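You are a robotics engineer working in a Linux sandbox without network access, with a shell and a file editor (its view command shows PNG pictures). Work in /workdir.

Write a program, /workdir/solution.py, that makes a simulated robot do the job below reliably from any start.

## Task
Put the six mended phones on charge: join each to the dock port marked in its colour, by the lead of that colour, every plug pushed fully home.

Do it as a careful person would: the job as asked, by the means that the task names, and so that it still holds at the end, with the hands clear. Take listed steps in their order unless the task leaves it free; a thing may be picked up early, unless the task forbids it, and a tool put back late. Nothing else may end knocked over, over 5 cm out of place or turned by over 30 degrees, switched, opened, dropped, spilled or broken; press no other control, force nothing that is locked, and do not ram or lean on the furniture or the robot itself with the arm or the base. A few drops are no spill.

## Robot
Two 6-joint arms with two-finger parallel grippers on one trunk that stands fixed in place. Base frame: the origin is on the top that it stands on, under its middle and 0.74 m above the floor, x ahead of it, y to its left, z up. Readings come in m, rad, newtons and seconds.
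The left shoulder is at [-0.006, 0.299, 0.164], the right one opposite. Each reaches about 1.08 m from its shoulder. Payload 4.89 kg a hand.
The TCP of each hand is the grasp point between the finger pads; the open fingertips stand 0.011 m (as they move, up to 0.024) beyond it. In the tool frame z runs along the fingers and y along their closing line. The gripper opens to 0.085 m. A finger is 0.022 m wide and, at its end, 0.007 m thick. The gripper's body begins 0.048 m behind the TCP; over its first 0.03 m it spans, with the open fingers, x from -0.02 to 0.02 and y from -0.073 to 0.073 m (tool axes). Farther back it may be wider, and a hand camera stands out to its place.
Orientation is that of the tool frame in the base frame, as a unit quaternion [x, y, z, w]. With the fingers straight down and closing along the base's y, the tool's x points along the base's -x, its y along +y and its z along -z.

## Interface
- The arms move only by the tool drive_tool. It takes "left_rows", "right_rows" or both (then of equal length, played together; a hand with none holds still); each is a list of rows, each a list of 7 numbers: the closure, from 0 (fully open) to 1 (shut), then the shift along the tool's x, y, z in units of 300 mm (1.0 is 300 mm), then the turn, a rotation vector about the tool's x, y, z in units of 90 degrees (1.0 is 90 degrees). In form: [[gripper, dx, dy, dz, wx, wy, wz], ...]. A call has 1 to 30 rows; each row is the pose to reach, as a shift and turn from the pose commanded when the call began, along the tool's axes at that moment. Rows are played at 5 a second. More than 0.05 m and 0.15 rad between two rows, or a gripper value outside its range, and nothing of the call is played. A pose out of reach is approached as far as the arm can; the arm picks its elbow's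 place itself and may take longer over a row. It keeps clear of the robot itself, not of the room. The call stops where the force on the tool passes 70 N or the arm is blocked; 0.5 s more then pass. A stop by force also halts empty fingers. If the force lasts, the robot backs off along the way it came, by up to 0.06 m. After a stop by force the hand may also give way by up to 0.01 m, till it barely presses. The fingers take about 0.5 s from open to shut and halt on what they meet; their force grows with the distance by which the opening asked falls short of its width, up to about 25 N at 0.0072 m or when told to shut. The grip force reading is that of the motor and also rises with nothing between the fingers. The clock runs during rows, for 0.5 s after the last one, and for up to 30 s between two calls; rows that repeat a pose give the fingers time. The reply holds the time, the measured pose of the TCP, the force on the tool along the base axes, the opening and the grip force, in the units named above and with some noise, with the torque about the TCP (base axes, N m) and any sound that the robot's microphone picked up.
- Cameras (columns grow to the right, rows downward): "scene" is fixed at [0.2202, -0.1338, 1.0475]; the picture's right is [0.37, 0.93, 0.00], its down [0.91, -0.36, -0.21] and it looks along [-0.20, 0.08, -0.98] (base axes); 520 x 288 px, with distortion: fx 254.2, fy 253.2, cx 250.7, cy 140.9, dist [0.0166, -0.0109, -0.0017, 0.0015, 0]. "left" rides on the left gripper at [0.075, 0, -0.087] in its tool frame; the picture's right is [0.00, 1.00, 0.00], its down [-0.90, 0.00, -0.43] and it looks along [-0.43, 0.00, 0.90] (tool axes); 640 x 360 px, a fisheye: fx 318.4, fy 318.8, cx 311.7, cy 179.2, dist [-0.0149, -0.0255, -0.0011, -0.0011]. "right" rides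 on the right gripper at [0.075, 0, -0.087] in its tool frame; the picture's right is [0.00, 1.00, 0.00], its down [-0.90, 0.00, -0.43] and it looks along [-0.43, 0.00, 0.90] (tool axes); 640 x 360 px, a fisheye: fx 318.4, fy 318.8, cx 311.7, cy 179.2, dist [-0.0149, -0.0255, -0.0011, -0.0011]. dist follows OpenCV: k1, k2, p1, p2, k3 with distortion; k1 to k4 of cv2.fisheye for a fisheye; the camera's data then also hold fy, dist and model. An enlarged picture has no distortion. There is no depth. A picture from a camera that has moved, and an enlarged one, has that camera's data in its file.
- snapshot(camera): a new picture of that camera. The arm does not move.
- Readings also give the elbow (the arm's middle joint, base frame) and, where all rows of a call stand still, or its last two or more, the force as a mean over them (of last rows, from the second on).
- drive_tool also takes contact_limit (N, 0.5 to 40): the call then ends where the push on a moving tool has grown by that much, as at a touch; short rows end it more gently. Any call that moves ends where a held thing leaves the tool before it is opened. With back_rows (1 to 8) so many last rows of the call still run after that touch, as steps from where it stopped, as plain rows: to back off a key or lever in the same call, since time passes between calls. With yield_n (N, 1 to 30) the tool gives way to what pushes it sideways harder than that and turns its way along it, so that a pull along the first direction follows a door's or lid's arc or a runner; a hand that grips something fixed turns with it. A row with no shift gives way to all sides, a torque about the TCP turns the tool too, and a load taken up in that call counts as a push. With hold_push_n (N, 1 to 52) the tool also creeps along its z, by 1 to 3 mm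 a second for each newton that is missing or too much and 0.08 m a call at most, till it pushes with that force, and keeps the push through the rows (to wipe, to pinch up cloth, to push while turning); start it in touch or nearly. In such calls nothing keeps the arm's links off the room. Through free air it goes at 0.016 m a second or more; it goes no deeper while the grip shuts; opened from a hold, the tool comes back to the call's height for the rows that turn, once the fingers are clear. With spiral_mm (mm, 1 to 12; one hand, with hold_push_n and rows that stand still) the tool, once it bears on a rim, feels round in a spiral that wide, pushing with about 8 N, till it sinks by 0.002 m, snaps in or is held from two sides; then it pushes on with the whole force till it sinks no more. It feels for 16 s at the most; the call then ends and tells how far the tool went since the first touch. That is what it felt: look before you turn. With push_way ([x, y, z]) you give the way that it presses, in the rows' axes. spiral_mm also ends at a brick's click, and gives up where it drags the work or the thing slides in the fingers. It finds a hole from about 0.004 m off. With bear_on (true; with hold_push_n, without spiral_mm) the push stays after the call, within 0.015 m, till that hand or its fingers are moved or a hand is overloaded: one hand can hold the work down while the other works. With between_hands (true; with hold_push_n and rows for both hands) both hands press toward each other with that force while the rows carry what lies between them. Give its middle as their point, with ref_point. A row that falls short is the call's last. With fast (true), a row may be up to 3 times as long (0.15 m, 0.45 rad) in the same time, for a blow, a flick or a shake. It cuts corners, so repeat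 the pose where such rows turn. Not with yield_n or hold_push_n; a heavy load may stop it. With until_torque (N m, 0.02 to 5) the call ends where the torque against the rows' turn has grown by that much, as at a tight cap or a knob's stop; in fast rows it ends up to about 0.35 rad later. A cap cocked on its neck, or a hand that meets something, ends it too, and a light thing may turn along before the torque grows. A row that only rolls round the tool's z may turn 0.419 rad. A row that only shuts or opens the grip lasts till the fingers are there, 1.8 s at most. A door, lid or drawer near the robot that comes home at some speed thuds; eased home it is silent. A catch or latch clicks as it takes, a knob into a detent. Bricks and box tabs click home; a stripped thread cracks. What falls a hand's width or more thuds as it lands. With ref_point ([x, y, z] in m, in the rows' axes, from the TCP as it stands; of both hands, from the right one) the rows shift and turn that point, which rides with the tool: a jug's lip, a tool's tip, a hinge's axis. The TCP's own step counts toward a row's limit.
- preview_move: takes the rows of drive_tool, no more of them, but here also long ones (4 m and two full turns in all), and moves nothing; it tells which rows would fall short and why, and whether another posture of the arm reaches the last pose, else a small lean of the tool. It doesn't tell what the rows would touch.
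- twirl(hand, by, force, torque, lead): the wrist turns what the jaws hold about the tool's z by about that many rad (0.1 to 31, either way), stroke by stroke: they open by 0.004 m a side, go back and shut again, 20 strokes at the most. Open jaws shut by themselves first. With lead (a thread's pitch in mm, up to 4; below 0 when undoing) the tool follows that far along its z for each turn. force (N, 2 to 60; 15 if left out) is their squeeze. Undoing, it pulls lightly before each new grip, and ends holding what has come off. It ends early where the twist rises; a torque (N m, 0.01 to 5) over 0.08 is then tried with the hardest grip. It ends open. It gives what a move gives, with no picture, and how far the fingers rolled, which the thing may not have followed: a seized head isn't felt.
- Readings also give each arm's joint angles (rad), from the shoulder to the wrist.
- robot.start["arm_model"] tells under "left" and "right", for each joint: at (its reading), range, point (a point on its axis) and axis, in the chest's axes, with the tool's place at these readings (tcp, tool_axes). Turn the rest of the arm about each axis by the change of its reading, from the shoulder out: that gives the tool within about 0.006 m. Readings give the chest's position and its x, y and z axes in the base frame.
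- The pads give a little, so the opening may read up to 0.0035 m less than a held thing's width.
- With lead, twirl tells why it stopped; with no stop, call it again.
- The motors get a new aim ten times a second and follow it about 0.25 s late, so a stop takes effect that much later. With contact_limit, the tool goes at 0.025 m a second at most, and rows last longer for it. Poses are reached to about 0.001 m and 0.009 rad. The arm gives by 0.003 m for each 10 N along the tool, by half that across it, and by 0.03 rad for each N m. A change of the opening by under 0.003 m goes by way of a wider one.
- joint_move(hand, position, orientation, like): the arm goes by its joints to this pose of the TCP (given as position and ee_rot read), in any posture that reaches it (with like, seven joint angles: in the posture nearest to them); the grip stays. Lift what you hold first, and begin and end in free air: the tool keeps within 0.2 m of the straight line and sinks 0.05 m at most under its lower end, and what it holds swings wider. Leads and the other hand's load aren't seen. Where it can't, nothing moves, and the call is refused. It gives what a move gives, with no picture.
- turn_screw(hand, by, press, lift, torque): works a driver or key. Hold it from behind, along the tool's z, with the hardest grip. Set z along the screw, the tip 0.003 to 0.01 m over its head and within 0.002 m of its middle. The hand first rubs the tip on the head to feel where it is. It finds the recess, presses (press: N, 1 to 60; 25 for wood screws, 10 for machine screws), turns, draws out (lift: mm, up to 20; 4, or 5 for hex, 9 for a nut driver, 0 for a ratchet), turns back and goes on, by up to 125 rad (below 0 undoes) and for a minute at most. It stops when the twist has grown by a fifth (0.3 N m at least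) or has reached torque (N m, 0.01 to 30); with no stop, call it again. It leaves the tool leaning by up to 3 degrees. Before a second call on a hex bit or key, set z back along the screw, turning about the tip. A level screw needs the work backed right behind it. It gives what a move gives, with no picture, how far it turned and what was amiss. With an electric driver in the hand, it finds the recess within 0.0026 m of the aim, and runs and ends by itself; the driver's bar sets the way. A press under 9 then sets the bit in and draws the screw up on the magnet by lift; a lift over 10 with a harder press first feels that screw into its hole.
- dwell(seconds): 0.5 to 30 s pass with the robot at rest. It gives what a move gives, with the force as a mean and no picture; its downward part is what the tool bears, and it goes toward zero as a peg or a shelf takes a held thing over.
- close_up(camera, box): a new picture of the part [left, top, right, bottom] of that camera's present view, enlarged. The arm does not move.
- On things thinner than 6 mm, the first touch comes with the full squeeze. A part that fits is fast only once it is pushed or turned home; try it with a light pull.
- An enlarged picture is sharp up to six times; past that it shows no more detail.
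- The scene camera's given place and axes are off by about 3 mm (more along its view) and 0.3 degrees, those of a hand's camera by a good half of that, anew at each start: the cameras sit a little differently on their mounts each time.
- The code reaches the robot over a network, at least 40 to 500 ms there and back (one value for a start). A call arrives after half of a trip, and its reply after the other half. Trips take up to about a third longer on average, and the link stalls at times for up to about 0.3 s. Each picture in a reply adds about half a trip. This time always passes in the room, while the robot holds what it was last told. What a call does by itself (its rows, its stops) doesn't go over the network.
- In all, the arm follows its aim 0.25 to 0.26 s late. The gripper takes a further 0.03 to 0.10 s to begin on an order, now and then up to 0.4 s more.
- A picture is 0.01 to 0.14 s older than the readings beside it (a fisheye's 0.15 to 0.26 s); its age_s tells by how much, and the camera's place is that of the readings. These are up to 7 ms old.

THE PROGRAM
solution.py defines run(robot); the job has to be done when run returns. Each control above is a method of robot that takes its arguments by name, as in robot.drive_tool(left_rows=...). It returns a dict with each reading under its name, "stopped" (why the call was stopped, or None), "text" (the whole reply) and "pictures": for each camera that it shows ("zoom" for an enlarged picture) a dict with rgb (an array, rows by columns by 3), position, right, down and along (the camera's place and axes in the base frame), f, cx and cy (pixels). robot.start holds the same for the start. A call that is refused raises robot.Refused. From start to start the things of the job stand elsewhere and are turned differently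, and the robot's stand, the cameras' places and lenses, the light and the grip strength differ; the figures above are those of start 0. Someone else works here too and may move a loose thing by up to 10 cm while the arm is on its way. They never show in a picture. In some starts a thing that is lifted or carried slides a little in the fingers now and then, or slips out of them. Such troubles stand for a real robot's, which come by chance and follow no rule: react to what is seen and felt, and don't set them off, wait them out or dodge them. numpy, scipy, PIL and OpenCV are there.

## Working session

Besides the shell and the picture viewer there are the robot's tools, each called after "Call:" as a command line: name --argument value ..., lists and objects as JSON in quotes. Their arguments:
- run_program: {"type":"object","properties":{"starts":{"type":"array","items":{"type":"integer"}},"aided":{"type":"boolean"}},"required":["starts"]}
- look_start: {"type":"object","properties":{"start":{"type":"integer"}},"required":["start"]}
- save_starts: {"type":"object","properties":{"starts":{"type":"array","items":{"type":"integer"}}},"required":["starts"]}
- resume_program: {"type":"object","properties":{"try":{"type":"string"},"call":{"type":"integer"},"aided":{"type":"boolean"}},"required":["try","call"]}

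Start 0 reads:
t: 0.0
left_position: [0.3771, 0.0936, 0.2795]
left_ee_rot: [-0.001, 1.0, 0.0, 0.0]
left_force: [-0.4, -1.5, 0.6]
left_moment: [-0.02, 0.02, 0.01]
left_width: 0.0852
left_grip_force: 0.1
left_joint angles: [0.501, -0.122, 0.0, 1.857, 1.737, 1.571, 0.503]
left_elbow: [0.011, 0.4391, 0.589]
right_position: [0.4196, -0.222, 0.3746]
right_ee_rot: [-0.001, 1.0, 0.001, 0.0]
right_force: [-0.3, -0.6, 0.0]
right_moment: [0.0, -0.01, 0.01]
right_width: 0.0851
right_grip_force: 0.1
right_joint angles: [0.169, -0.243, 0.0, 1.712, 1.47, 1.569, 0.169]
right_elbow: [-0.0418, -0.4301, 0.5759]
chest position: [0.0, -0.0, 0.1642]
chest axes: [[1.0, 0.0004, 0.0], [-0.0004, 1.0, 0.0], [0.0, 0.0, 1.0]]
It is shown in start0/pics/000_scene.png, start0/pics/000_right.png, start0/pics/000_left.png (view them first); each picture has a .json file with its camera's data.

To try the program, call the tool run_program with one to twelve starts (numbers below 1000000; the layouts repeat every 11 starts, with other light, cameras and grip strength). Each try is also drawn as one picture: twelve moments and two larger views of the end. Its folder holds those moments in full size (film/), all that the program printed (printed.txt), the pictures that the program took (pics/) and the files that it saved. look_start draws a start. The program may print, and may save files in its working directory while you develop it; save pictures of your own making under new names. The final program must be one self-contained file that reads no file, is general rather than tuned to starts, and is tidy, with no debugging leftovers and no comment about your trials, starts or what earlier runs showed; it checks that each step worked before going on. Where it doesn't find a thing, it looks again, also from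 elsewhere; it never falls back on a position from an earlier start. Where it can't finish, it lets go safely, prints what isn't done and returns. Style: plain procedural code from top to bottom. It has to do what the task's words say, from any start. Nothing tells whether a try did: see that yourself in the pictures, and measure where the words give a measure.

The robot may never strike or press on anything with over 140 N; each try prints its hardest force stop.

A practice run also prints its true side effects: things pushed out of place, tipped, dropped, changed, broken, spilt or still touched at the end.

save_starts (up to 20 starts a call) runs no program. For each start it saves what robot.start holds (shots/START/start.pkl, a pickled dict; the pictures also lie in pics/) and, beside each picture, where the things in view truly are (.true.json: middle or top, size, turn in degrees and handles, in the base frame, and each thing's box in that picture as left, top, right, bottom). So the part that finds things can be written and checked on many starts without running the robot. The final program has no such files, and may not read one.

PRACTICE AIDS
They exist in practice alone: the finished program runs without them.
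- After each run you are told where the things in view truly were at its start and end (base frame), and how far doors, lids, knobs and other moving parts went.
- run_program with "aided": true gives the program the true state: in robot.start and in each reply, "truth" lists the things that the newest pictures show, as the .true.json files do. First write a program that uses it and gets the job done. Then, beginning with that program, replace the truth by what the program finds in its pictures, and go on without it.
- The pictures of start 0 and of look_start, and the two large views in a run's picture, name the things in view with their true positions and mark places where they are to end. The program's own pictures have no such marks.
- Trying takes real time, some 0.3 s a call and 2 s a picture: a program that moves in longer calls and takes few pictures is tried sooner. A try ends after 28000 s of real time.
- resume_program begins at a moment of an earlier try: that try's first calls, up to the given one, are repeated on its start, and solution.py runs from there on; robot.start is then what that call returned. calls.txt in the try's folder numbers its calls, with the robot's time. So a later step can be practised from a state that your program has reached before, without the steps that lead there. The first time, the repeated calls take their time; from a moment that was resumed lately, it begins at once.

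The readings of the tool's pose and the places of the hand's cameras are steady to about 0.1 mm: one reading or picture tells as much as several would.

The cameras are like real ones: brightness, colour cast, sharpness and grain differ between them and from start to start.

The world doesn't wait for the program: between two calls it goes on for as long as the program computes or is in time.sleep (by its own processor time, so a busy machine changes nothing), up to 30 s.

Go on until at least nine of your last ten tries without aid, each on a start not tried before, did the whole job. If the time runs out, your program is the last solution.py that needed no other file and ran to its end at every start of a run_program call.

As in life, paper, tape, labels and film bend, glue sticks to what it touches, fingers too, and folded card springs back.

```bash
cd /workdir; ls -laR . | head -50; cat start0/pics/*.json; nproc; free -g
```

```text
.:
total 16
drwxr-xr-x  4 agent agent 4096 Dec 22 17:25 .
drwxr-xr-x 22 root  root  4096 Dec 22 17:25 ..
drwxr-xr-x  2 agent agent 4096 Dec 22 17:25 pics
drwxr-xr-x  3 agent agent 4096 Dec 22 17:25 start0

./pics:
total 8
drwxr-xr-x 2 agent agent 4096 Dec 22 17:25 .
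drwxr-xr-x 4 agent agent 4096 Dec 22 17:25 ..

./start0:
total 12
drwxr-xr-x 3 agent agent 4096 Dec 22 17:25 .
drwxr-xr-x 4 agent agent 4096 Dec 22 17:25 ..
drwxr-xr-x 2 agent agent 4096 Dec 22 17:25 pics

./start0/pics:
total 780
drwxr-xr-x 2 agent agent   4096 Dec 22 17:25 .
drwxr-xr-x 3 agent agent   4096 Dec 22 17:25 ..
-rw-r--r-- 1 agent agent    269 Jan  1  1970 000_left.json
-rw-r--r-- 1 agent agent 269655 Jan  1  1970 000_left.png
-rw-r--r-- 1 agent agent    272 Jan  1  1970 000_right.json
-rw-r--r-- 1 agent agent 276639 Jan  1  1970 000_right.png
-rw-r--r-- 1 agent agent    277 Jan  1  1970 000_scene.json
-rw-r--r-- 1 agent agent 225339 Jan  1  1970 000_scene.png
{"position": [0.3015, 0.0936, 0.3663], "right": [-0.0025, 1.0, 0.0007], "down": [0.9028, 0.002, 0.43], "along": [0.43, 0.0017, -0.9028], "f": 318.4, "cx": 311.7, "cy": 179.2, "fy": 318.8, "dist": [-0.0149, -0.0255, -0.0011, -0.0011], "model": "fisheye", "age_s": 0.209}{"position": [0.3451, -0.2229, 0.4622], "right": [-0.0023, 1.0, 0.0034], "down": [0.903, 0.0007, 0.4296], "along": [0.4296, 0.004, -0.903], "f": 318.4, "cx": 311.7, "cy": 179.2, "fy": 318.8, "dist": [-0.0149, -0.0255, -0.0011, -0.0011], "model": "fisheye", "age_s": 0.209}{"position": [0.2202, -0.1338, 1.0475], "right": [0.3687, 0.9295, 0.0], "down": [0.9083, -0.3603, -0.2124], "along": [-0.1975, 0.0783, -0.9772], "f": 254.2, "cx": 250.7, "cy": 140.9, "fy": 253.2, "dist": [0.0166, -0.0109, -0.0017, 0.0015, 0], "model": "radial", "age_s": 0.099}2
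               total        used        free      shared  buff/cache   available
Mem:               3           0           3           0           0           3
Swap:              0           0           0
```

View /workdir/start0/pics/000_scene.png

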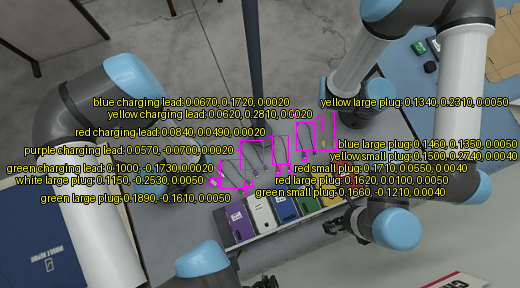

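View /workdir/start0/pics/000_left.png

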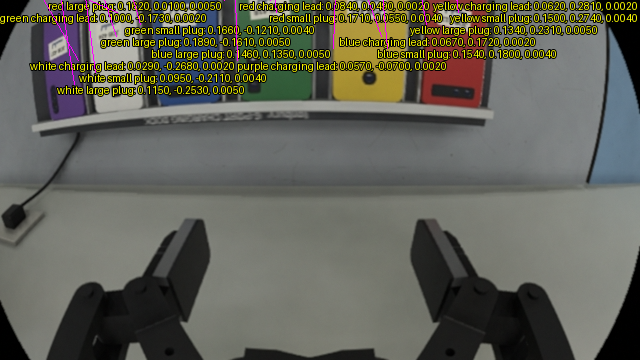

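View /workdir/start0/pics/000_right.png

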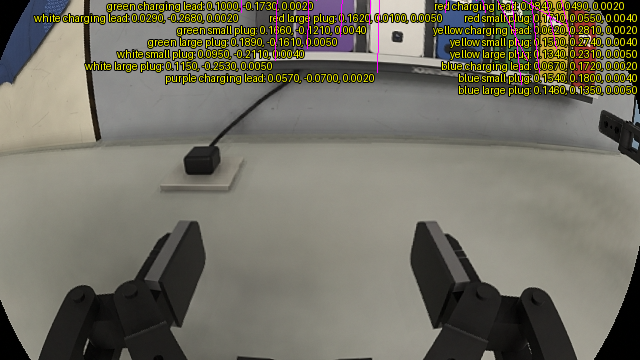

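Call:
save_starts --starts '[0,1,2,3,4,5,6,7,8,9,10]'

```text
shots/0: start.pkl, pics/000_scene.true.json, pics/000_right.true.json, pics/000_left.true.json
shots/1: start.pkl, pics/000_scene.true.json, pics/000_right.true.json, pics/000_left.true.json
shots/2: start.pkl, pics/000_scene.true.json, pics/000_right.true.json, pics/000_left.true.json
shots/3: start.pkl, pics/000_scene.true.json, pics/000_right.true.json, pics/000_left.true.json
shots/4: start.pkl, pics/000_scene.true.json, pics/000_right.true.json, pics/000_left.true.json
shots/5: start.pkl, pics/000_scene.true.json, pics/000_right.true.json, pics/000_left.true.json
shots/6: start.pkl, pics/000_scene.true.json, pics/000_right.true.json, pics/000_left.true.json
shots/7: start.pkl, pics/000_scene.true.json, pics/000_right.true.json, pics/000_left.true.json
shots/8: start.pkl, pics/000_scene.true.json, pics/000_right.true.json, pics/000_left.true.json
shots/9: start.pkl, pics/000_scene.true.json, pics/000_right.true.json, pics/000_left.true.json
shots/10: start.pkl, pics/000_scene.true.json, pics/000_right.true.json, pics/000_left.true.json
```

Call:
look_start --start 1

```text
t: 0.0
left_position: [0.432, 0.1973, 0.3708]
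left_ee_rot: [0.0, 1.0, 0.0, 0.0]
left_force: [-0.2, 0.4, -0.5]
left_moment: [-0.04, 0.0, -0.01]
left_width: 0.0852
left_grip_force: 0.1
left_joint angles: [0.225, -0.185, 0.0, 1.677, 1.492, 1.571, 0.227]
left_elbow: [-0.0175, 0.4315, 0.5843]
right_position: [0.4142, -0.2322, 0.2772]
right_ee_rot: [0.0, 1.0, 0.001, 0.0]
right_force: [0.2, -0.4, -0.5]
right_moment: [0.0, -0.01, 0.01]
right_width: 0.0854
right_grip_force: 0.1
right_joint angles: [0.145, -0.264, 0.0, 1.976, 1.712, 1.569, 0.145]
right_elbow: [-0.0492, -0.4297, 0.5755]
chest position: [-0.0001, 0.0002, 0.164]
chest axes: [[1.0, 0.0004, 0.0], [-0.0004, 1.0, 0.0], [0.0, 0.0, 1.0]]
pictures: runs/002_start1/pics/000_scene.png, runs/002_start1/pics/000_right.png, runs/002_start1/pics/000_left.png
```

```bash
cd /workdir; ls shots/0 shots/0/pics; python3 -c "
import json,pickle
for c in ['scene','left']:
    d=json.load(open(f'shots/0/pics/000_{c}.true.json'))
    print(c,type(d))
    for t in (d if isinstance(d,list) else d.items()): print(t)
s=pickle.load(open('shots/0/start.pkl','rb'))
for k,v in s.items():
    if k!='pictures': print(k,':',v)
for k,v in s['pictures'].items(): print(k,{a:(b if a!='rgb' else b.shape) for a,b in v.items()})
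"; python3 -V; python3 -c "import cv2,scipy,numpy;print(cv2.__version__,scipy.__version__,numpy.__version__)"; pip list 2>/dev/null
```

```text
shots/0:
pics
start.pkl

shots/0/pics:
000_left.json
000_left.png
000_left.true.json
000_right.json
000_right.png
000_right.true.json
000_scene.json
000_scene.png
000_scene.true.json
scene <class 'dict'>
('time_s', 0.0)
('things', [{'name': 'red charging lead', 'centre': [0.084, 0.049, 0.002], 'corners': [[0.03, 0.04, 0.002], [0.144, 0.014, 0.005], [0.155, 0.058, 0.004], [0.033, 0.072, 0.002]], 'top_z': 0.005, 'box': [272, 135, 288, 164]}, {'name': 'red small plug', 'centre': [0.171, 0.055, 0.004], 'size': [0.012, 0.007, 0.036], 'yaw': -101.0, 'tilt': 90, 'foot_top_z': [0.0, 0.007], 'box': [287, 163, 290, 172]}, {'name': 'red large plug', 'centre': [0.162, 0.01, 0.005], 'size': [0.016, 0.009, 0.041], 'yaw': -101.0, 'tilt': 90, 'foot_top_z': [0.0, 0.009], 'box': [275, 164, 280, 174]}, {'name': 'yellow charging lead', 'centre': [0.062, 0.281, 0.002], 'corners': [[0.007, 0.284, 0.002], [0.117, 0.237, 0.005], [0.134, 0.28, 0.004], [0.016, 0.311, 0.002]], 'top_z': 0.005, 'box': [319, 111, 334, 139]}, {'name': 'yellow small plug', 'centre': [0.15, 0.274, 0.004], 'size': [0.012, 0.007, 0.036], 'yaw': -109.0, 'tilt': 90, 'foot_top_z': [0.0, 0.007], 'box': [333, 139, 336, 148]}, {'name': 'yellow large plug', 'centre': [0.134, 0.231, 0.005], 'size': [0.016, 0.009, 0.041], 'yaw': -109.0, 'tilt': 90, 'foot_top_z': [0.0, 0.009], 'box': [321, 139, 325, 149]}, {'name': 'green charging lead', 'centre': [0.1, -0.173, 0.002], 'corners': [[0.048, -0.17, 0.002], [0.055, -0.202, 0.002], [0.173, -0.17, 0.005], [0.152, -0.129, 0.004]], 'top_z': 0.005, 'box': [220, 159, 245, 188]}, {'name': 'green small plug', 'centre': [0.166, -0.121, 0.004], 'size':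 [0.012, 0.007, 0.036], 'yaw': -61.0, 'tilt': 90, 'foot_top_z': [0.0, 0.007], 'box': [244, 179, 252, 186]}, {'name': 'green large plug', 'centre': [0.189, -0.161, 0.005], 'size': [0.016, 0.009, 0.041], 'yaw': -61.0, 'tilt': 90, 'foot_top_z': [0.0, 0.009], 'box': [237, 188, 246, 195]}, {'name': 'blue charging lead', 'centre': [0.067, 0.172, 0.002], 'corners': [[0.013, 0.167, 0.002], [0.128, 0.138, 0.005], [0.138, 0.183, 0.004], [0.023, 0.198, 0.002]], 'top_z': 0.005, 'box': [296, 122, 314, 150]}, {'name': 'blue small plug', 'centre': [0.154, 0.18, 0.004], 'size': [0.012, 0.007, 0.036], 'yaw': -99.0, 'tilt': 90, 'foot_top_z': [0.0, 0.007]}, {'name': 'blue large plug', 'centre': [0.146, 0.135, 0.005], 'size': [0.016, 0.009, 0.041], 'yaw': -99.0, 'tilt': 90, 'foot_top_z': [0.0, 0.009], 'box': [301, 150, 306, 160]}, {'name': 'white charging lead', 'centre': [0.029, -0.268, 0.002], 'corners': [[-0.023, -0.271, 0.002], [-0.008, -0.303, 0.002], [0.098, -0.261, 0.005], [0.08, -0.218, 0.004]], 'top_z': 0.005}, {'name': 'white small plug', 'centre': [0.095, -0.211, 0.004], 'size': [0.012, 0.007, 0.036], 'yaw': -65.0, 'tilt': 90, 'foot_top_z': [0.0, 0.007]}, {'name': 'white large plug', 'centre': [0.115, -0.253, 0.005], 'size': [0.016, 0.009, 0.041], 'yaw': -65.0, 'tilt': 90, 'foot_top_z': [0.0, 0.009], 'box': [210, 178, 218, 187]}, {'name': 'purple charging lead', 'centre': [0.057, -0.07, 0.002], 'corners': [[0.002, -0.066, 0.002], [0.011, -0.096, 0.002], [0.127, -0.082, 0.005], [0.121, -0.036, 0.004]], 'top_z': 0.005, 'box': [240, 140, 263, 169]}])
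left <class 'dict'>
('time_s', 0.0)
('things', [{'name': 'red charging lead', 'centre': [0.084, 0.049, 0.002], 'corners': [[0.03, 0.04, 0.002], [0.144, 0.014, 0.005], [0.155, 0.058, 0.004], [0.033, 0.072, 0.002]], 'top_z': 0.005, 'box': [239, -149, 302, -75]}, {'name': 'red small plug', 'centre': [0.171, 0.055, 0.004], 'size': [0.012, 0.007, 0.036], 'yaw': -101.0, 'tilt': 90, 'foot_top_z': [0.0, 0.007], 'box': [269, -79, 284, -52]}, {'name': 'red large plug', 'centre': [0.162, 0.01, 0.005], 'size': [0.016, 0.009, 0.041], 'yaw': -101.0, 'tilt': 90, 'foot_top_z': [0.0, 0.009], 'box': [228, -84, 249, -53]}, {'name': 'yellow charging lead', 'centre': [0.062, 0.281, 0.002], 'corners': [[0.007, 0.284, 0.002], [0.117, 0.237, 0.005], [0.134, 0.28, 0.004], [0.016, 0.311, 0.002]], 'top_z': 0.005, 'box': [400, -148, 514, -53]}, {'name': 'yellow small plug', 'centre': [0.15, 0.274, 0.004], 'size': [0.012, 0.007, 0.036], 'yaw': -109.0, 'tilt': 90, 'foot_top_z': [0.0, 0.007], 'box': [444, -77, 473, -47]}, {'name': 'yellow large plug', 'centre': [0.134, 0.231, 0.005], 'size': [0.016, 0.009, 0.041], 'yaw': -109.0, 'tilt': 90, 'foot_top_z': [0.0, 0.009], 'box': [410, -96, 442, -63]}, {'name': 'green charging lead', 'centre': [0.1, -0.173, 0.002], 'corners': [[0.048, -0.17, 0.002], [0.055, -0.202, 0.002], [0.173, -0.17, 0.005], [0.152, -0.129, 0.004]], 'top_z': 0.005, 'box': [64, -120, 171, -11]}, {'name': 'green small plug', 'centre': [0.166, -0.121, 0.004], 'size': [0.012, 0.007, 0.036], 'yaw': -61.0, 'tilt': 90, 'foot_top_z': [0.0, 0.007], 'box': [125, -60, 156, -28]}, {'name': 'green large plug', 'centre': [0.189, -0.161, 0.005], 'size': [0.016, 0.009, 0.041], 'yaw': -61.0, 'tilt': 90, 'foot_top_z': [0.0, 0.009], 'box': [101, -40, 131, -10]}, {'name': 'blue charging lead', 'centre': [0.067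, 0.172, 0.002], 'corners': [[0.013, 0.167, 0.002], [0.128, 0.138, 0.005], [0.138, 0.183, 0.004], [0.023, 0.198, 0.002]], 'top_z': 0.005, 'box': [339, -154, 423, -80]}, {'name': 'blue small plug', 'centre': [0.154, 0.18, 0.004], 'size': [0.012, 0.007, 0.036], 'yaw': -99.0, 'tilt': 90, 'foot_top_z': [0.0, 0.007], 'box': [377, -88, 397, -60]}, {'name': 'blue large plug', 'centre': [0.146, 0.135, 0.005], 'size': [0.016, 0.009, 0.041], 'yaw': -99.0, 'tilt': 90, 'foot_top_z': [0.0, 0.009], 'box': [337, -97, 359, -68]}, {'name': 'white charging lead', 'centre': [0.029, -0.268, 0.002], 'corners': [[-0.023, -0.271, 0.002], [-0.008, -0.303, 0.002], [0.098, -0.261, 0.005], [0.08, -0.218, 0.004]], 'top_z': 0.005, 'box': [30, -118, 127, -24]}, {'name': 'white small plug', 'centre': [0.095, -0.211, 0.004], 'size': [0.012, 0.007, 0.036], 'yaw': -65.0, 'tilt': 90, 'foot_top_z': [0.0, 0.007], 'box': [79, -82, 112, -49]}, {'name': 'white large plug', 'centre': [0.115, -0.253, 0.005], 'size': [0.016, 0.009, 0.041], 'yaw': -65.0, 'tilt': 90, 'foot_top_z': [0.0, 0.009], 'box': [57, -64, 92, -25]}, {'name': 'purple charging lead', 'centre': [0.057, -0.07, 0.002], 'corners': [[0.002, -0.066, 0.002], [0.011, -0.096, 0.002], [0.127, -0.082, 0.005], [0.121, -0.036, 0.004]], 'top_z': 0.005, 'box': [130, -151, 233, -66]}])
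stopped : None
text : t: 0.0
left_position: [0.3771, 0.0936, 0.2795]
left_ee_rot: [-0.001, 1.0, 0.0, 0.0]
left_force: [-0.4, -1.5, 0.6]
left_moment: [-0.02, 0.02, 0.01]
left_width: 0.0852
left_grip_force: 0.1
left_joint angles: [0.501, -0.122, 0.0, 1.857, 1.737, 1.571, 0.503]
left_elbow: [0.011, 0.4391, 0.589]
right_position: [0.4196, -0.222, 0.3746]
right_ee_rot: [-0.001, 1.0, 0.001, 0.0]
right_force: [-0.3, -0.6, 0.0]
right_moment: [0.0, -0.01, 0.01]
right_width: 0.0851
right_grip_force: 0.1
right_joint angles: [0.169, -0.243, 0.0, 1.712, 1.47, 1.569, 0.169]
right_elbow: [-0.0418, -0.4301, 0.5759]
chest position: [0.0, -0.0, 0.1642]
chest axes: [[1.0, 0.0004, 0.0], [-0.0004, 1.0, 0.0], [0.0, 0.0, 1.0]]
t : 0.0
left_position : [0.3771, 0.0936, 0.2795]
left_ee_rot : [-0.001, 1.0, 0.0, 0.0]
left_force : [-0.4, -1.5, 0.6]
left_moment : [-0.02, 0.02, 0.01]
left_width : 0.0852
left_grip_force : 0.1
left_joint angles : [0.501, -0.122, 0.0, 1.857, 1.737, 1.571, 0.503]
left_elbow : [0.011, 0.4391, 0.589]
right_position : [0.4196, -0.222, 0.3746]
right_ee_rot : [-0.001, 1.0, 0.001, 0.0]
right_force : [-0.3, -0.6, 0.0]
right_moment : [0.0, -0.01, 0.01]
right_width : 0.0851
right_grip_force : 0.1
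right_joint angles : [0.169, -0.243, 0.0, 1.712, 1.47, 1.569, 0.169]
right_elbow : [-0.0418, -0.4301, 0.5759]
chest position : [0.0, -0.0, 0.1642]
chest axes : [[1.0, 0.0004, 0.0], [-0.0004, 1.0, 0.0], [0.0, 0.0, 1.0]]
arm_model : {'left': {'at': [0.50143, -0.122, 0.0, 1.8579, 1.73625, 1.57062, 0.50196], 'range': [[-2.96706, 2.96706], [-1.65806, 1.95477], [0.0, 0.0], [0.03491, 2.86234], [-1.15192, 4.76475], [-2.96706, 2.96706], [-3.05433, 3.05433]], 'point': [[0.06, 0.42, 0.0], [-0.0063, 0.299, 0.0], [-0.0063, 0.299, 0.0], [0.0113, 0.4387, 0.4219], [0.3504, 0.2529, 0.3574], [0.2893, 0.1415, 0.3574], [0.3771, 0.0934, 0.2575]], 'axis': [[0.0, 0.0, -1.0], [0.4806, 0.8769, 0.0], [0.0, 0.0, 0.0], [0.4806, 0.8769, 0.0], [-0.4806, -0.8769, 0.0], [0.8769, -0.4806, 0.0004], [-0.0002, 0.0003, 1.0]], 'slides': [False, False, False, False, False, False, False], 'tcp': [0.3771, 0.0933, 0.1154], 'tool_axes': [[-1.0, -0.0006, -0.0002], [-0.0006, 1.0, -0.0003], [0.0002, -0.0003, -1.0]]}, 'right': {'at': [0.16912, -0.24295, 0.0, 1.71164, 1.46869, 1.56853, 0.1686], 'range': [[-2.96706, 2.96706], [-1.65806, 1.95477], [0.0, 0.0], [0.03491, 2.86234], [-1.15192, 4.76475], [-2.96706, 2.96706], [-3.05433, 3.05433]], 'point': [[0.06, -0.42, 0.0], [0.0368, -0.284, 0.0], [0.0368, -0.284, 0.0], [-0.042, -0.4303, 0.4126], [0.3424, -0.3647, 0.4525], [0.321, -0.2395, 0.4525], [0.4196, -0.2225, 0.3525]], 'axis': [[0.0, 0.0, 1.0], [-0.1682, 0.9857, 0.0], [0.0, 0.0, 0.0], [-0.1682, 0.9857, 0.0], [0.1682, -0.9857, 0.0], [-0.9857, -0.1682, -0.0001], [-0.0003, 0.0022, -1.0]], 'slides': [False, False, False, False, False, False, False], 'tcp': [0.4196, -0.2222, 0.2105], 'tool_axes': [[-1.0, -0.0005, 0.0003], [-0.0005, 1.0, 0.0022], [-0.0003, 0.0022, -1.0]]}}
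scene {'position': array([ 0.2202, -0.1338,  1.0475]), 'right': array([0.3687, 0.9295, 0.    ]), 'down': array([ 0.9083, -0.3603, -0.2124]), 'along': array([-0.1975,  0.0783, -0.9772]), 'f': 254.2, 'cx': 250.7, 'cy': 140.9, 'fy': 253.2, 'dist': array([ 0.0166, -0.0109, -0.0017,  0.0015,  0.    ]), 'model': 'radial', 'age_s': 0.099, 'rgb': (288, 520, 3)}
right {'position': array([ 0.3451, -0.2229,  0.4622]), 'right': array([-0.0023,  1.    ,  0.0034]), 'down': array([9.030e-01, 7.000e-04, 4.296e-01]), 'along': array([ 0.4296,  0.004 , -0.903 ]), 'f': 318.4, 'cx': 311.7, 'cy': 179.2, 'fy': 318.8, 'dist': array([-0.0149, -0.0255, -0.0011, -0.0011]), 'model': 'fisheye', 'age_s': 0.209, 'rgb': (360, 640, 3)}
left {'position': array([0.3015, 0.0936, 0.3663]), 'right': array([-2.5e-03,  1.0e+00,  7.0e-04]), 'down': array([0.9028, 0.002 , 0.43  ]), 'along': array([ 0.43  ,  0.0017, -0.9028]), 'f': 318.4, 'cx': 311.7, 'cy': 179.2, 'fy': 318.8, 'dist': array([-0.0149, -0.0255, -0.0011, -0.0011]), 'model': 'fisheye', 'age_s': 0.209, 'rgb': (360, 640, 3)}
Python 3.13.15
4.12.0 1.16.1 2.3.5
```

```bash
cd /workdir; mkdir -p v; python3 -c "
from PIL import Image
for i in [0,1]:
    im=Image.open(f'shots/{i}/pics/000_scene.png'); im.resize((1560,864),Image.LANCZOS).save(f'v/s{i}.png')
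"
```

```text
(no output)
```

View /workdir/v/s0.png

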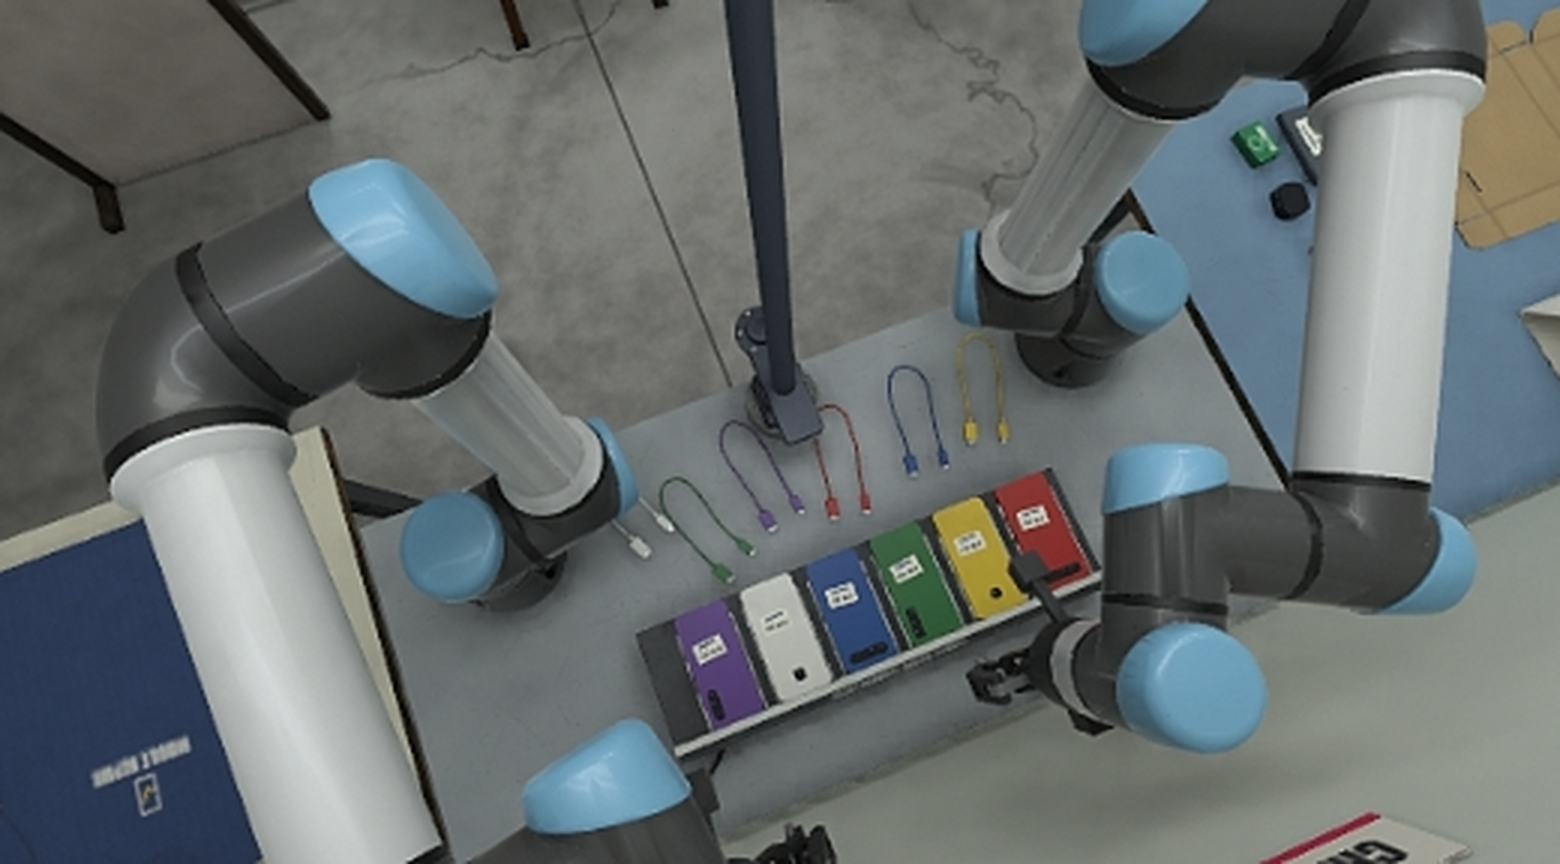

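```bash
cd /workdir; python3 -c "
from PIL import Image
W=Image.new('RGB',(520*3,288*4))
for i in range(11):
    W.paste(Image.open(f'shots/{i}/pics/000_scene.png'),((i%3)*520,(i//3)*288))
W.save('v/all.png')
W=Image.new('RGB',(640*3,360*4))
for i in range(11):
    W.paste(Image.open(f'shots/{i}/pics/000_left.png'),((i%3)*640,(i//3)*360))
W.save('v/alll.png')
import json,pickle
for i in range(11):
    th={}
    for c in ['scene','left','right']:
        for t in json.load(open(f'shots/{i}/pics/000_{c}.true.json'))['things']: th[t['name']]=t
    s=pickle.load(open(f'shots/{i}/start.pkl','rb'))
    print(i,s['left_position'],s['right_position'],s['pictures']['scene']['position'],s['chest position'],s['arm_model']['left']['point'][0],s['arm_model']['right']['point'][0])
    for n,t in sorted(th.items(),key=lambda x:x[1]['centre'][1]):
        if 'lead' not in n: print('   ',n,t['centre'],t.get('yaw'),t.get('size'))
"
```

```text
0 [0.3771, 0.0936, 0.2795] [0.4196, -0.222, 0.3746] [ 0.2202 -0.1338  1.0475] [0.0, -0.0, 0.1642] [0.06, 0.42, 0.0] [0.06, -0.42, 0.0]
    white large plug [0.115, -0.253, 0.005] -65.0 [0.016, 0.009, 0.041]
    white small plug [0.095, -0.211, 0.004] -65.0 [0.012, 0.007, 0.036]
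    green large plug [0.189, -0.161, 0.005] -61.0 [0.016, 0.009, 0.041]
    green small plug [0.166, -0.121, 0.004] -61.0 [0.012, 0.007, 0.036]
    red large plug [0.162, 0.01, 0.005] -101.0 [0.016, 0.009, 0.041]
    red small plug [0.171, 0.055, 0.004] -101.0 [0.012, 0.007, 0.036]
    blue large plug [0.146, 0.135, 0.005] -99.0 [0.016, 0.009, 0.041]
    blue small plug [0.154, 0.18, 0.004] -99.0 [0.012, 0.007, 0.036]
    yellow large plug [0.134, 0.231, 0.005] -109.0 [0.016, 0.009, 0.041]
    yellow small plug [0.15, 0.274, 0.004] -109.0 [0.012, 0.007, 0.036]
1 [0.432, 0.1973, 0.3708] [0.4142, -0.2322, 0.2772] [ 0.1646 -0.7126  0.6741] [-0.0001, 0.0002, 0.164] [0.06, 0.42, 0.0] [0.06, -0.42, 0.0]
    white large plug [0.092, -0.241, 0.005] -92.0 [0.016, 0.009, 0.041]
    white small plug [0.093, -0.195, 0.004] -92.0 [0.012, 0.007, 0.036]
    green large plug [0.193, -0.168, 0.005] -92.0 [0.016, 0.009, 0.041]
    green small plug [0.194, -0.122, 0.004] -92.0 [0.012, 0.007, 0.036]
    red large plug [0.081, 0.012, 0.005] -118.0 [0.016, 0.009, 0.041]
    red small plug [0.102, 0.053, 0.004] -118.0 [0.012, 0.007, 0.036]
    blue large plug [0.196, 0.214, 0.005] -55.0 [0.016, 0.009, 0.041]
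    yellow large plug [0.107, 0.237, 0.005] -73.0 [0.016, 0.009, 0.041]
    blue small plug [0.169, 0.251, 0.004] -55.0 [0.012, 0.007, 0.036]
    yellow small plug [0.093, 0.281, 0.004] -73.0 [0.012, 0.007, 0.036]
2 [0.374, 0.1053, 0.3504] [0.3881, -0.2733, 0.3502] [0.1868 0.6535 0.7889] [0.0001, 0.0001, 0.1641] [0.06, 0.42, 0.0] [0.06, -0.42, 0.0]
    white large plug [0.09, -0.267, 0.005] -72.0 [0.016, 0.009, 0.041]
    white small plug [0.075, -0.223, 0.004] -72.0 [0.012, 0.007, 0.036]
    green large plug [0.177, -0.177, 0.005] -66.0 [0.016, 0.009, 0.041]
    green small plug [0.158, -0.135, 0.004] -66.0 [0.012, 0.007, 0.036]
    blue large plug [0.171, 0.041, 0.005] -115.0 [0.016, 0.009, 0.041]
    red large plug [0.099, 0.042, 0.005] -91.0 [0.016, 0.009, 0.041]
    blue small plug [0.19, 0.083, 0.004] -115.0 [0.012, 0.007, 0.036]
    red small plug [0.098, 0.089, 0.004] -91.0 [0.012, 0.007, 0.036]
    yellow large plug [0.077, 0.222, 0.005] -53.0 [0.016, 0.009, 0.041]
    yellow small plug [0.049, 0.259, 0.004] -53.0 [0.012, 0.007, 0.036]
3 [0.376, 0.0972, 0.362] [0.4092, -0.241, 0.3277] [0.2903 0.6281 0.8017] [-0.0, 0.0001, 0.164] [0.06, 0.42, 0.0] [0.06, -0.42, 0.0]
    white large plug [0.196, -0.267, 0.005] -74.0 [0.016, 0.009, 0.041]
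    white small plug [0.183, -0.223, 0.004] -74.0 [0.012, 0.007, 0.036]
    green large plug [0.124, -0.182, 0.005] -94.0 [0.016, 0.009, 0.041]
    green small plug [0.127, -0.136, 0.004] -94.0 [0.012, 0.007, 0.036]
    red large plug [0.144, 0.014, 0.005] -111.0 [0.016, 0.009, 0.041]
    red small plug [0.158, 0.055, 0.004] -108.0 [0.012, 0.007, 0.036]
    blue large plug [0.161, 0.147, 0.005] -69.0 [0.016, 0.009, 0.041]
    blue small plug [0.159, 0.195, 0.004] -70.0 [0.012, 0.007, 0.036]
    yellow large plug [0.167, 0.257, 0.005] -65.0 [0.016, 0.009, 0.041]
    yellow small plug [0.147, 0.298, 0.004] -65.0 [0.012, 0.007, 0.036]
4 [0.3718, 0.1121, 0.3191] [0.4326, -0.1955, 0.3212] [0.0928 0.7028 0.7107] [0.0, -0.0001, 0.1641] [0.06, 0.42, 0.0] [0.06, -0.42, 0.0]
    white large plug [0.2, -0.303, 0.005] -86.0 [0.016, 0.009, 0.041]
    white small plug [0.197, -0.257, 0.004] -86.0 [0.012, 0.007, 0.036]
    green large plug [0.126, -0.177, 0.005] -118.0 [0.016, 0.009, 0.041]
    green small plug [0.148, -0.136, 0.004] -118.0 [0.012, 0.007, 0.036]
    red large plug [0.183, 0.021, 0.005] -110.0 [0.016, 0.009, 0.041]
    red small plug [0.199, 0.064, 0.004] -110.0 [0.012, 0.007, 0.036]
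    blue large plug [0.146, 0.163, 0.005] -65.0 [0.016, 0.009, 0.041]
    blue small plug [0.126, 0.205, 0.004] -65.0 [0.012, 0.007, 0.036]
    yellow large plug [0.193, 0.269, 0.005] -66.0 [0.016, 0.009, 0.041]
    yellow small plug [0.174, 0.311, 0.004] -66.0 [0.012, 0.007, 0.036]
5 [0.3786, 0.0866, 0.3165] [0.4335, -0.3563, 0.2848] [0.178  0.1085 1.095 ] [-0.0, -0.0002, 0.1639] [0.06, 0.42, 0.0] [0.06, -0.42, 0.0]
    white large plug [0.113, -0.243, 0.005] -59.0 [0.016, 0.009, 0.041]
    white small plug [0.09, -0.203, 0.004] -59.0 [0.012, 0.007, 0.036]
    green large plug [0.067, -0.146, 0.005] -88.0 [0.016, 0.009, 0.041]
    green small plug [0.065, -0.1, 0.004] -88.0 [0.012, 0.007, 0.036]
    red large plug [0.191, 0.018, 0.005] -65.0 [0.016, 0.009, 0.041]
    red small plug [0.171, 0.06, 0.004] -65.0 [0.012, 0.007, 0.036]
    blue large plug [0.06, 0.101, 0.005] -108.0 [0.016, 0.009, 0.041]
    blue small plug [0.075, 0.145, 0.004] -108.0 [0.012, 0.007, 0.036]
    yellow large plug [0.059, 0.221, 0.005] -115.0 [0.016, 0.009, 0.041]
    yellow small plug [0.078, 0.263, 0.004] -115.0 [0.012, 0.007, 0.036]
6 [0.4442, 0.167, 0.2932] [0.4304, -0.2, 0.3049] [0.2372 0.1163 1.0359] [-0.0, 0.0002, 0.1639] [0.06, 0.42, 0.0] [0.06, -0.42, 0.0]
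    white large plug [0.148, -0.274, 0.005] -76.0 [0.016, 0.009, 0.041]
    white small plug [0.137, -0.229, 0.004] -76.0 [0.012, 0.007, 0.036]
    green large plug [0.134, -0.166, 0.005] -122.0 [0.016, 0.009, 0.041]
    green small plug [0.159, -0.127, 0.004] -123.0 [0.012, 0.007, 0.036]
    red large plug [0.121, 0.021, 0.005] -109.0 [0.016, 0.009, 0.041]
    red small plug [0.137, 0.064, 0.004] -111.0 [0.012, 0.007, 0.036]
    blue large plug [0.194, 0.182, 0.005] -83.0 [0.016, 0.009, 0.041]
    yellow large plug [0.115, 0.202, 0.005] -95.0 [0.016, 0.009, 0.041]
    blue small plug [0.181, 0.229, 0.004] -85.0 [0.012, 0.007, 0.036]
    yellow small plug [0.119, 0.26, 0.004] -89.0 [0.012, 0.007, 0.036]
7 [0.3832, 0.0649, 0.2905] [0.4101, -0.239, 0.3249] [0.209  0.6522 0.7426] [0.0003, -0.0002, 0.164] [0.06, 0.42, 0.0] [0.06, -0.42, 0.0]
    white large plug [0.112, -0.314, 0.005] -123.0 [0.016, 0.009, 0.041]
    white small plug [0.137, -0.276, 0.004] -123.0 [0.012, 0.007, 0.036]
    green large plug [0.064, -0.1, 0.005] -84.0 [0.016, 0.009, 0.041]
    green small plug [0.059, -0.054, 0.004] -84.0 [0.012, 0.007, 0.036]
    red large plug [0.192, 0.007, 0.005] -82.0 [0.016, 0.009, 0.041]
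    red small plug [0.185, 0.052, 0.004] -82.0 [0.012, 0.007, 0.036]
    blue large plug [0.148, 0.123, 0.005] -113.0 [0.016, 0.009, 0.041]
    blue small plug [0.166, 0.166, 0.004] -113.0 [0.012, 0.007, 0.036]
    yellow large plug [0.148, 0.241, 0.005] -103.0 [0.016, 0.009, 0.041]
    yellow small plug [0.159, 0.285, 0.004] -103.0 [0.012, 0.007, 0.036]
8 [0.3723, 0.1111, 0.3051] [0.4384, -0.1822, 0.352] [ 0.2136 -0.745   0.6628] [-0.0001, 0.0002, 0.164] [0.06, 0.42, 0.0] [0.06, -0.42, 0.0]
    white large plug [0.171, -0.313, 0.005] -130.0 [0.016, 0.009, 0.041]
    white small plug [0.2, -0.278, 0.004] -130.0 [0.012, 0.007, 0.036]
    green large plug [0.07, -0.1, 0.005] -92.0 [0.016, 0.009, 0.041]
    green small plug [0.076, -0.056, 0.004] -92.0 [0.012, 0.007, 0.036]
    red large plug [0.148, 0.015, 0.005] -103.0 [0.016, 0.009, 0.041]
    red small plug [0.158, 0.06, 0.004] -103.0 [0.012, 0.007, 0.036]
    blue large plug [0.108, 0.134, 0.005] -95.0 [0.016, 0.009, 0.041]
    blue small plug [0.112, 0.18, 0.004] -95.0 [0.012, 0.007, 0.036]
    yellow large plug [0.1, 0.251, 0.005] -85.0 [0.016, 0.009, 0.041]
    yellow small plug [0.096, 0.297, 0.004] -85.0 [0.012, 0.007, 0.036]
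9 [0.3808, 0.0761, 0.2683] [0.4168, -0.2273, 0.3502] [ 0.3714 -0.1439  1.0066] [-0.0, 0.0001, 0.164] [0.06, 0.42, 0.0] [0.06, -0.42, 0.0]
    white large plug [0.086, -0.276, 0.005] -118.0 [0.016, 0.009, 0.041]
    white small plug [0.107, -0.235, 0.004] -118.0 [0.012, 0.007, 0.036]
    green large plug [0.166, -0.191, 0.005] -96.0 [0.016, 0.009, 0.041]
    green small plug [0.17, -0.145, 0.004] -95.0 [0.012, 0.007, 0.036]
    red large plug [0.103, 0.028, 0.005] -101.0 [0.016, 0.009, 0.041]
    red small plug [0.112, 0.073, 0.004] -101.0 [0.012, 0.007, 0.036]
    blue large plug [0.177, 0.157, 0.005] -109.0 [0.016, 0.009, 0.041]
    blue small plug [0.192, 0.201, 0.004] -110.0 [0.012, 0.007, 0.036]
    yellow large plug [0.098, 0.211, 0.005] -92.0 [0.016, 0.009, 0.041]
    yellow small plug [0.103, 0.267, 0.004] -86.0 [0.012, 0.007, 0.036]
10 [0.3864, 0.0394, 0.316] [0.3955, -0.4663, 0.3519] [-0.0232  0.1621  1.1045] [-0.0, 0.0, 0.1641] [0.06, 0.42, 0.0] [0.06, -0.42, 0.0]
    white large plug [0.184, -0.287, 0.005] -81.0 [0.016, 0.009, 0.041]
    white small plug [0.177, -0.241, 0.004] -81.0 [0.012, 0.007, 0.036]
    green large plug [0.113, -0.187, 0.005] -88.0 [0.016, 0.009, 0.041]
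    green small plug [0.115, -0.139, 0.004] -89.0 [0.012, 0.007, 0.036]
    red large plug [0.185, 0.038, 0.005] -88.0 [0.016, 0.009, 0.041]
    red small plug [0.183, 0.084, 0.004] -88.0 [0.012, 0.007, 0.036]
    yellow large plug [0.049, 0.152, 0.005] -96.0 [0.016, 0.009, 0.041]
    yellow small plug [0.054, 0.198, 0.004] -96.0 [0.012, 0.007, 0.036]
    blue large plug [0.184, 0.201, 0.005] -53.0 [0.016, 0.009, 0.041]
    blue small plug [0.156, 0.238, 0.004] -53.0 [0.012, 0.007, 0.036]
```

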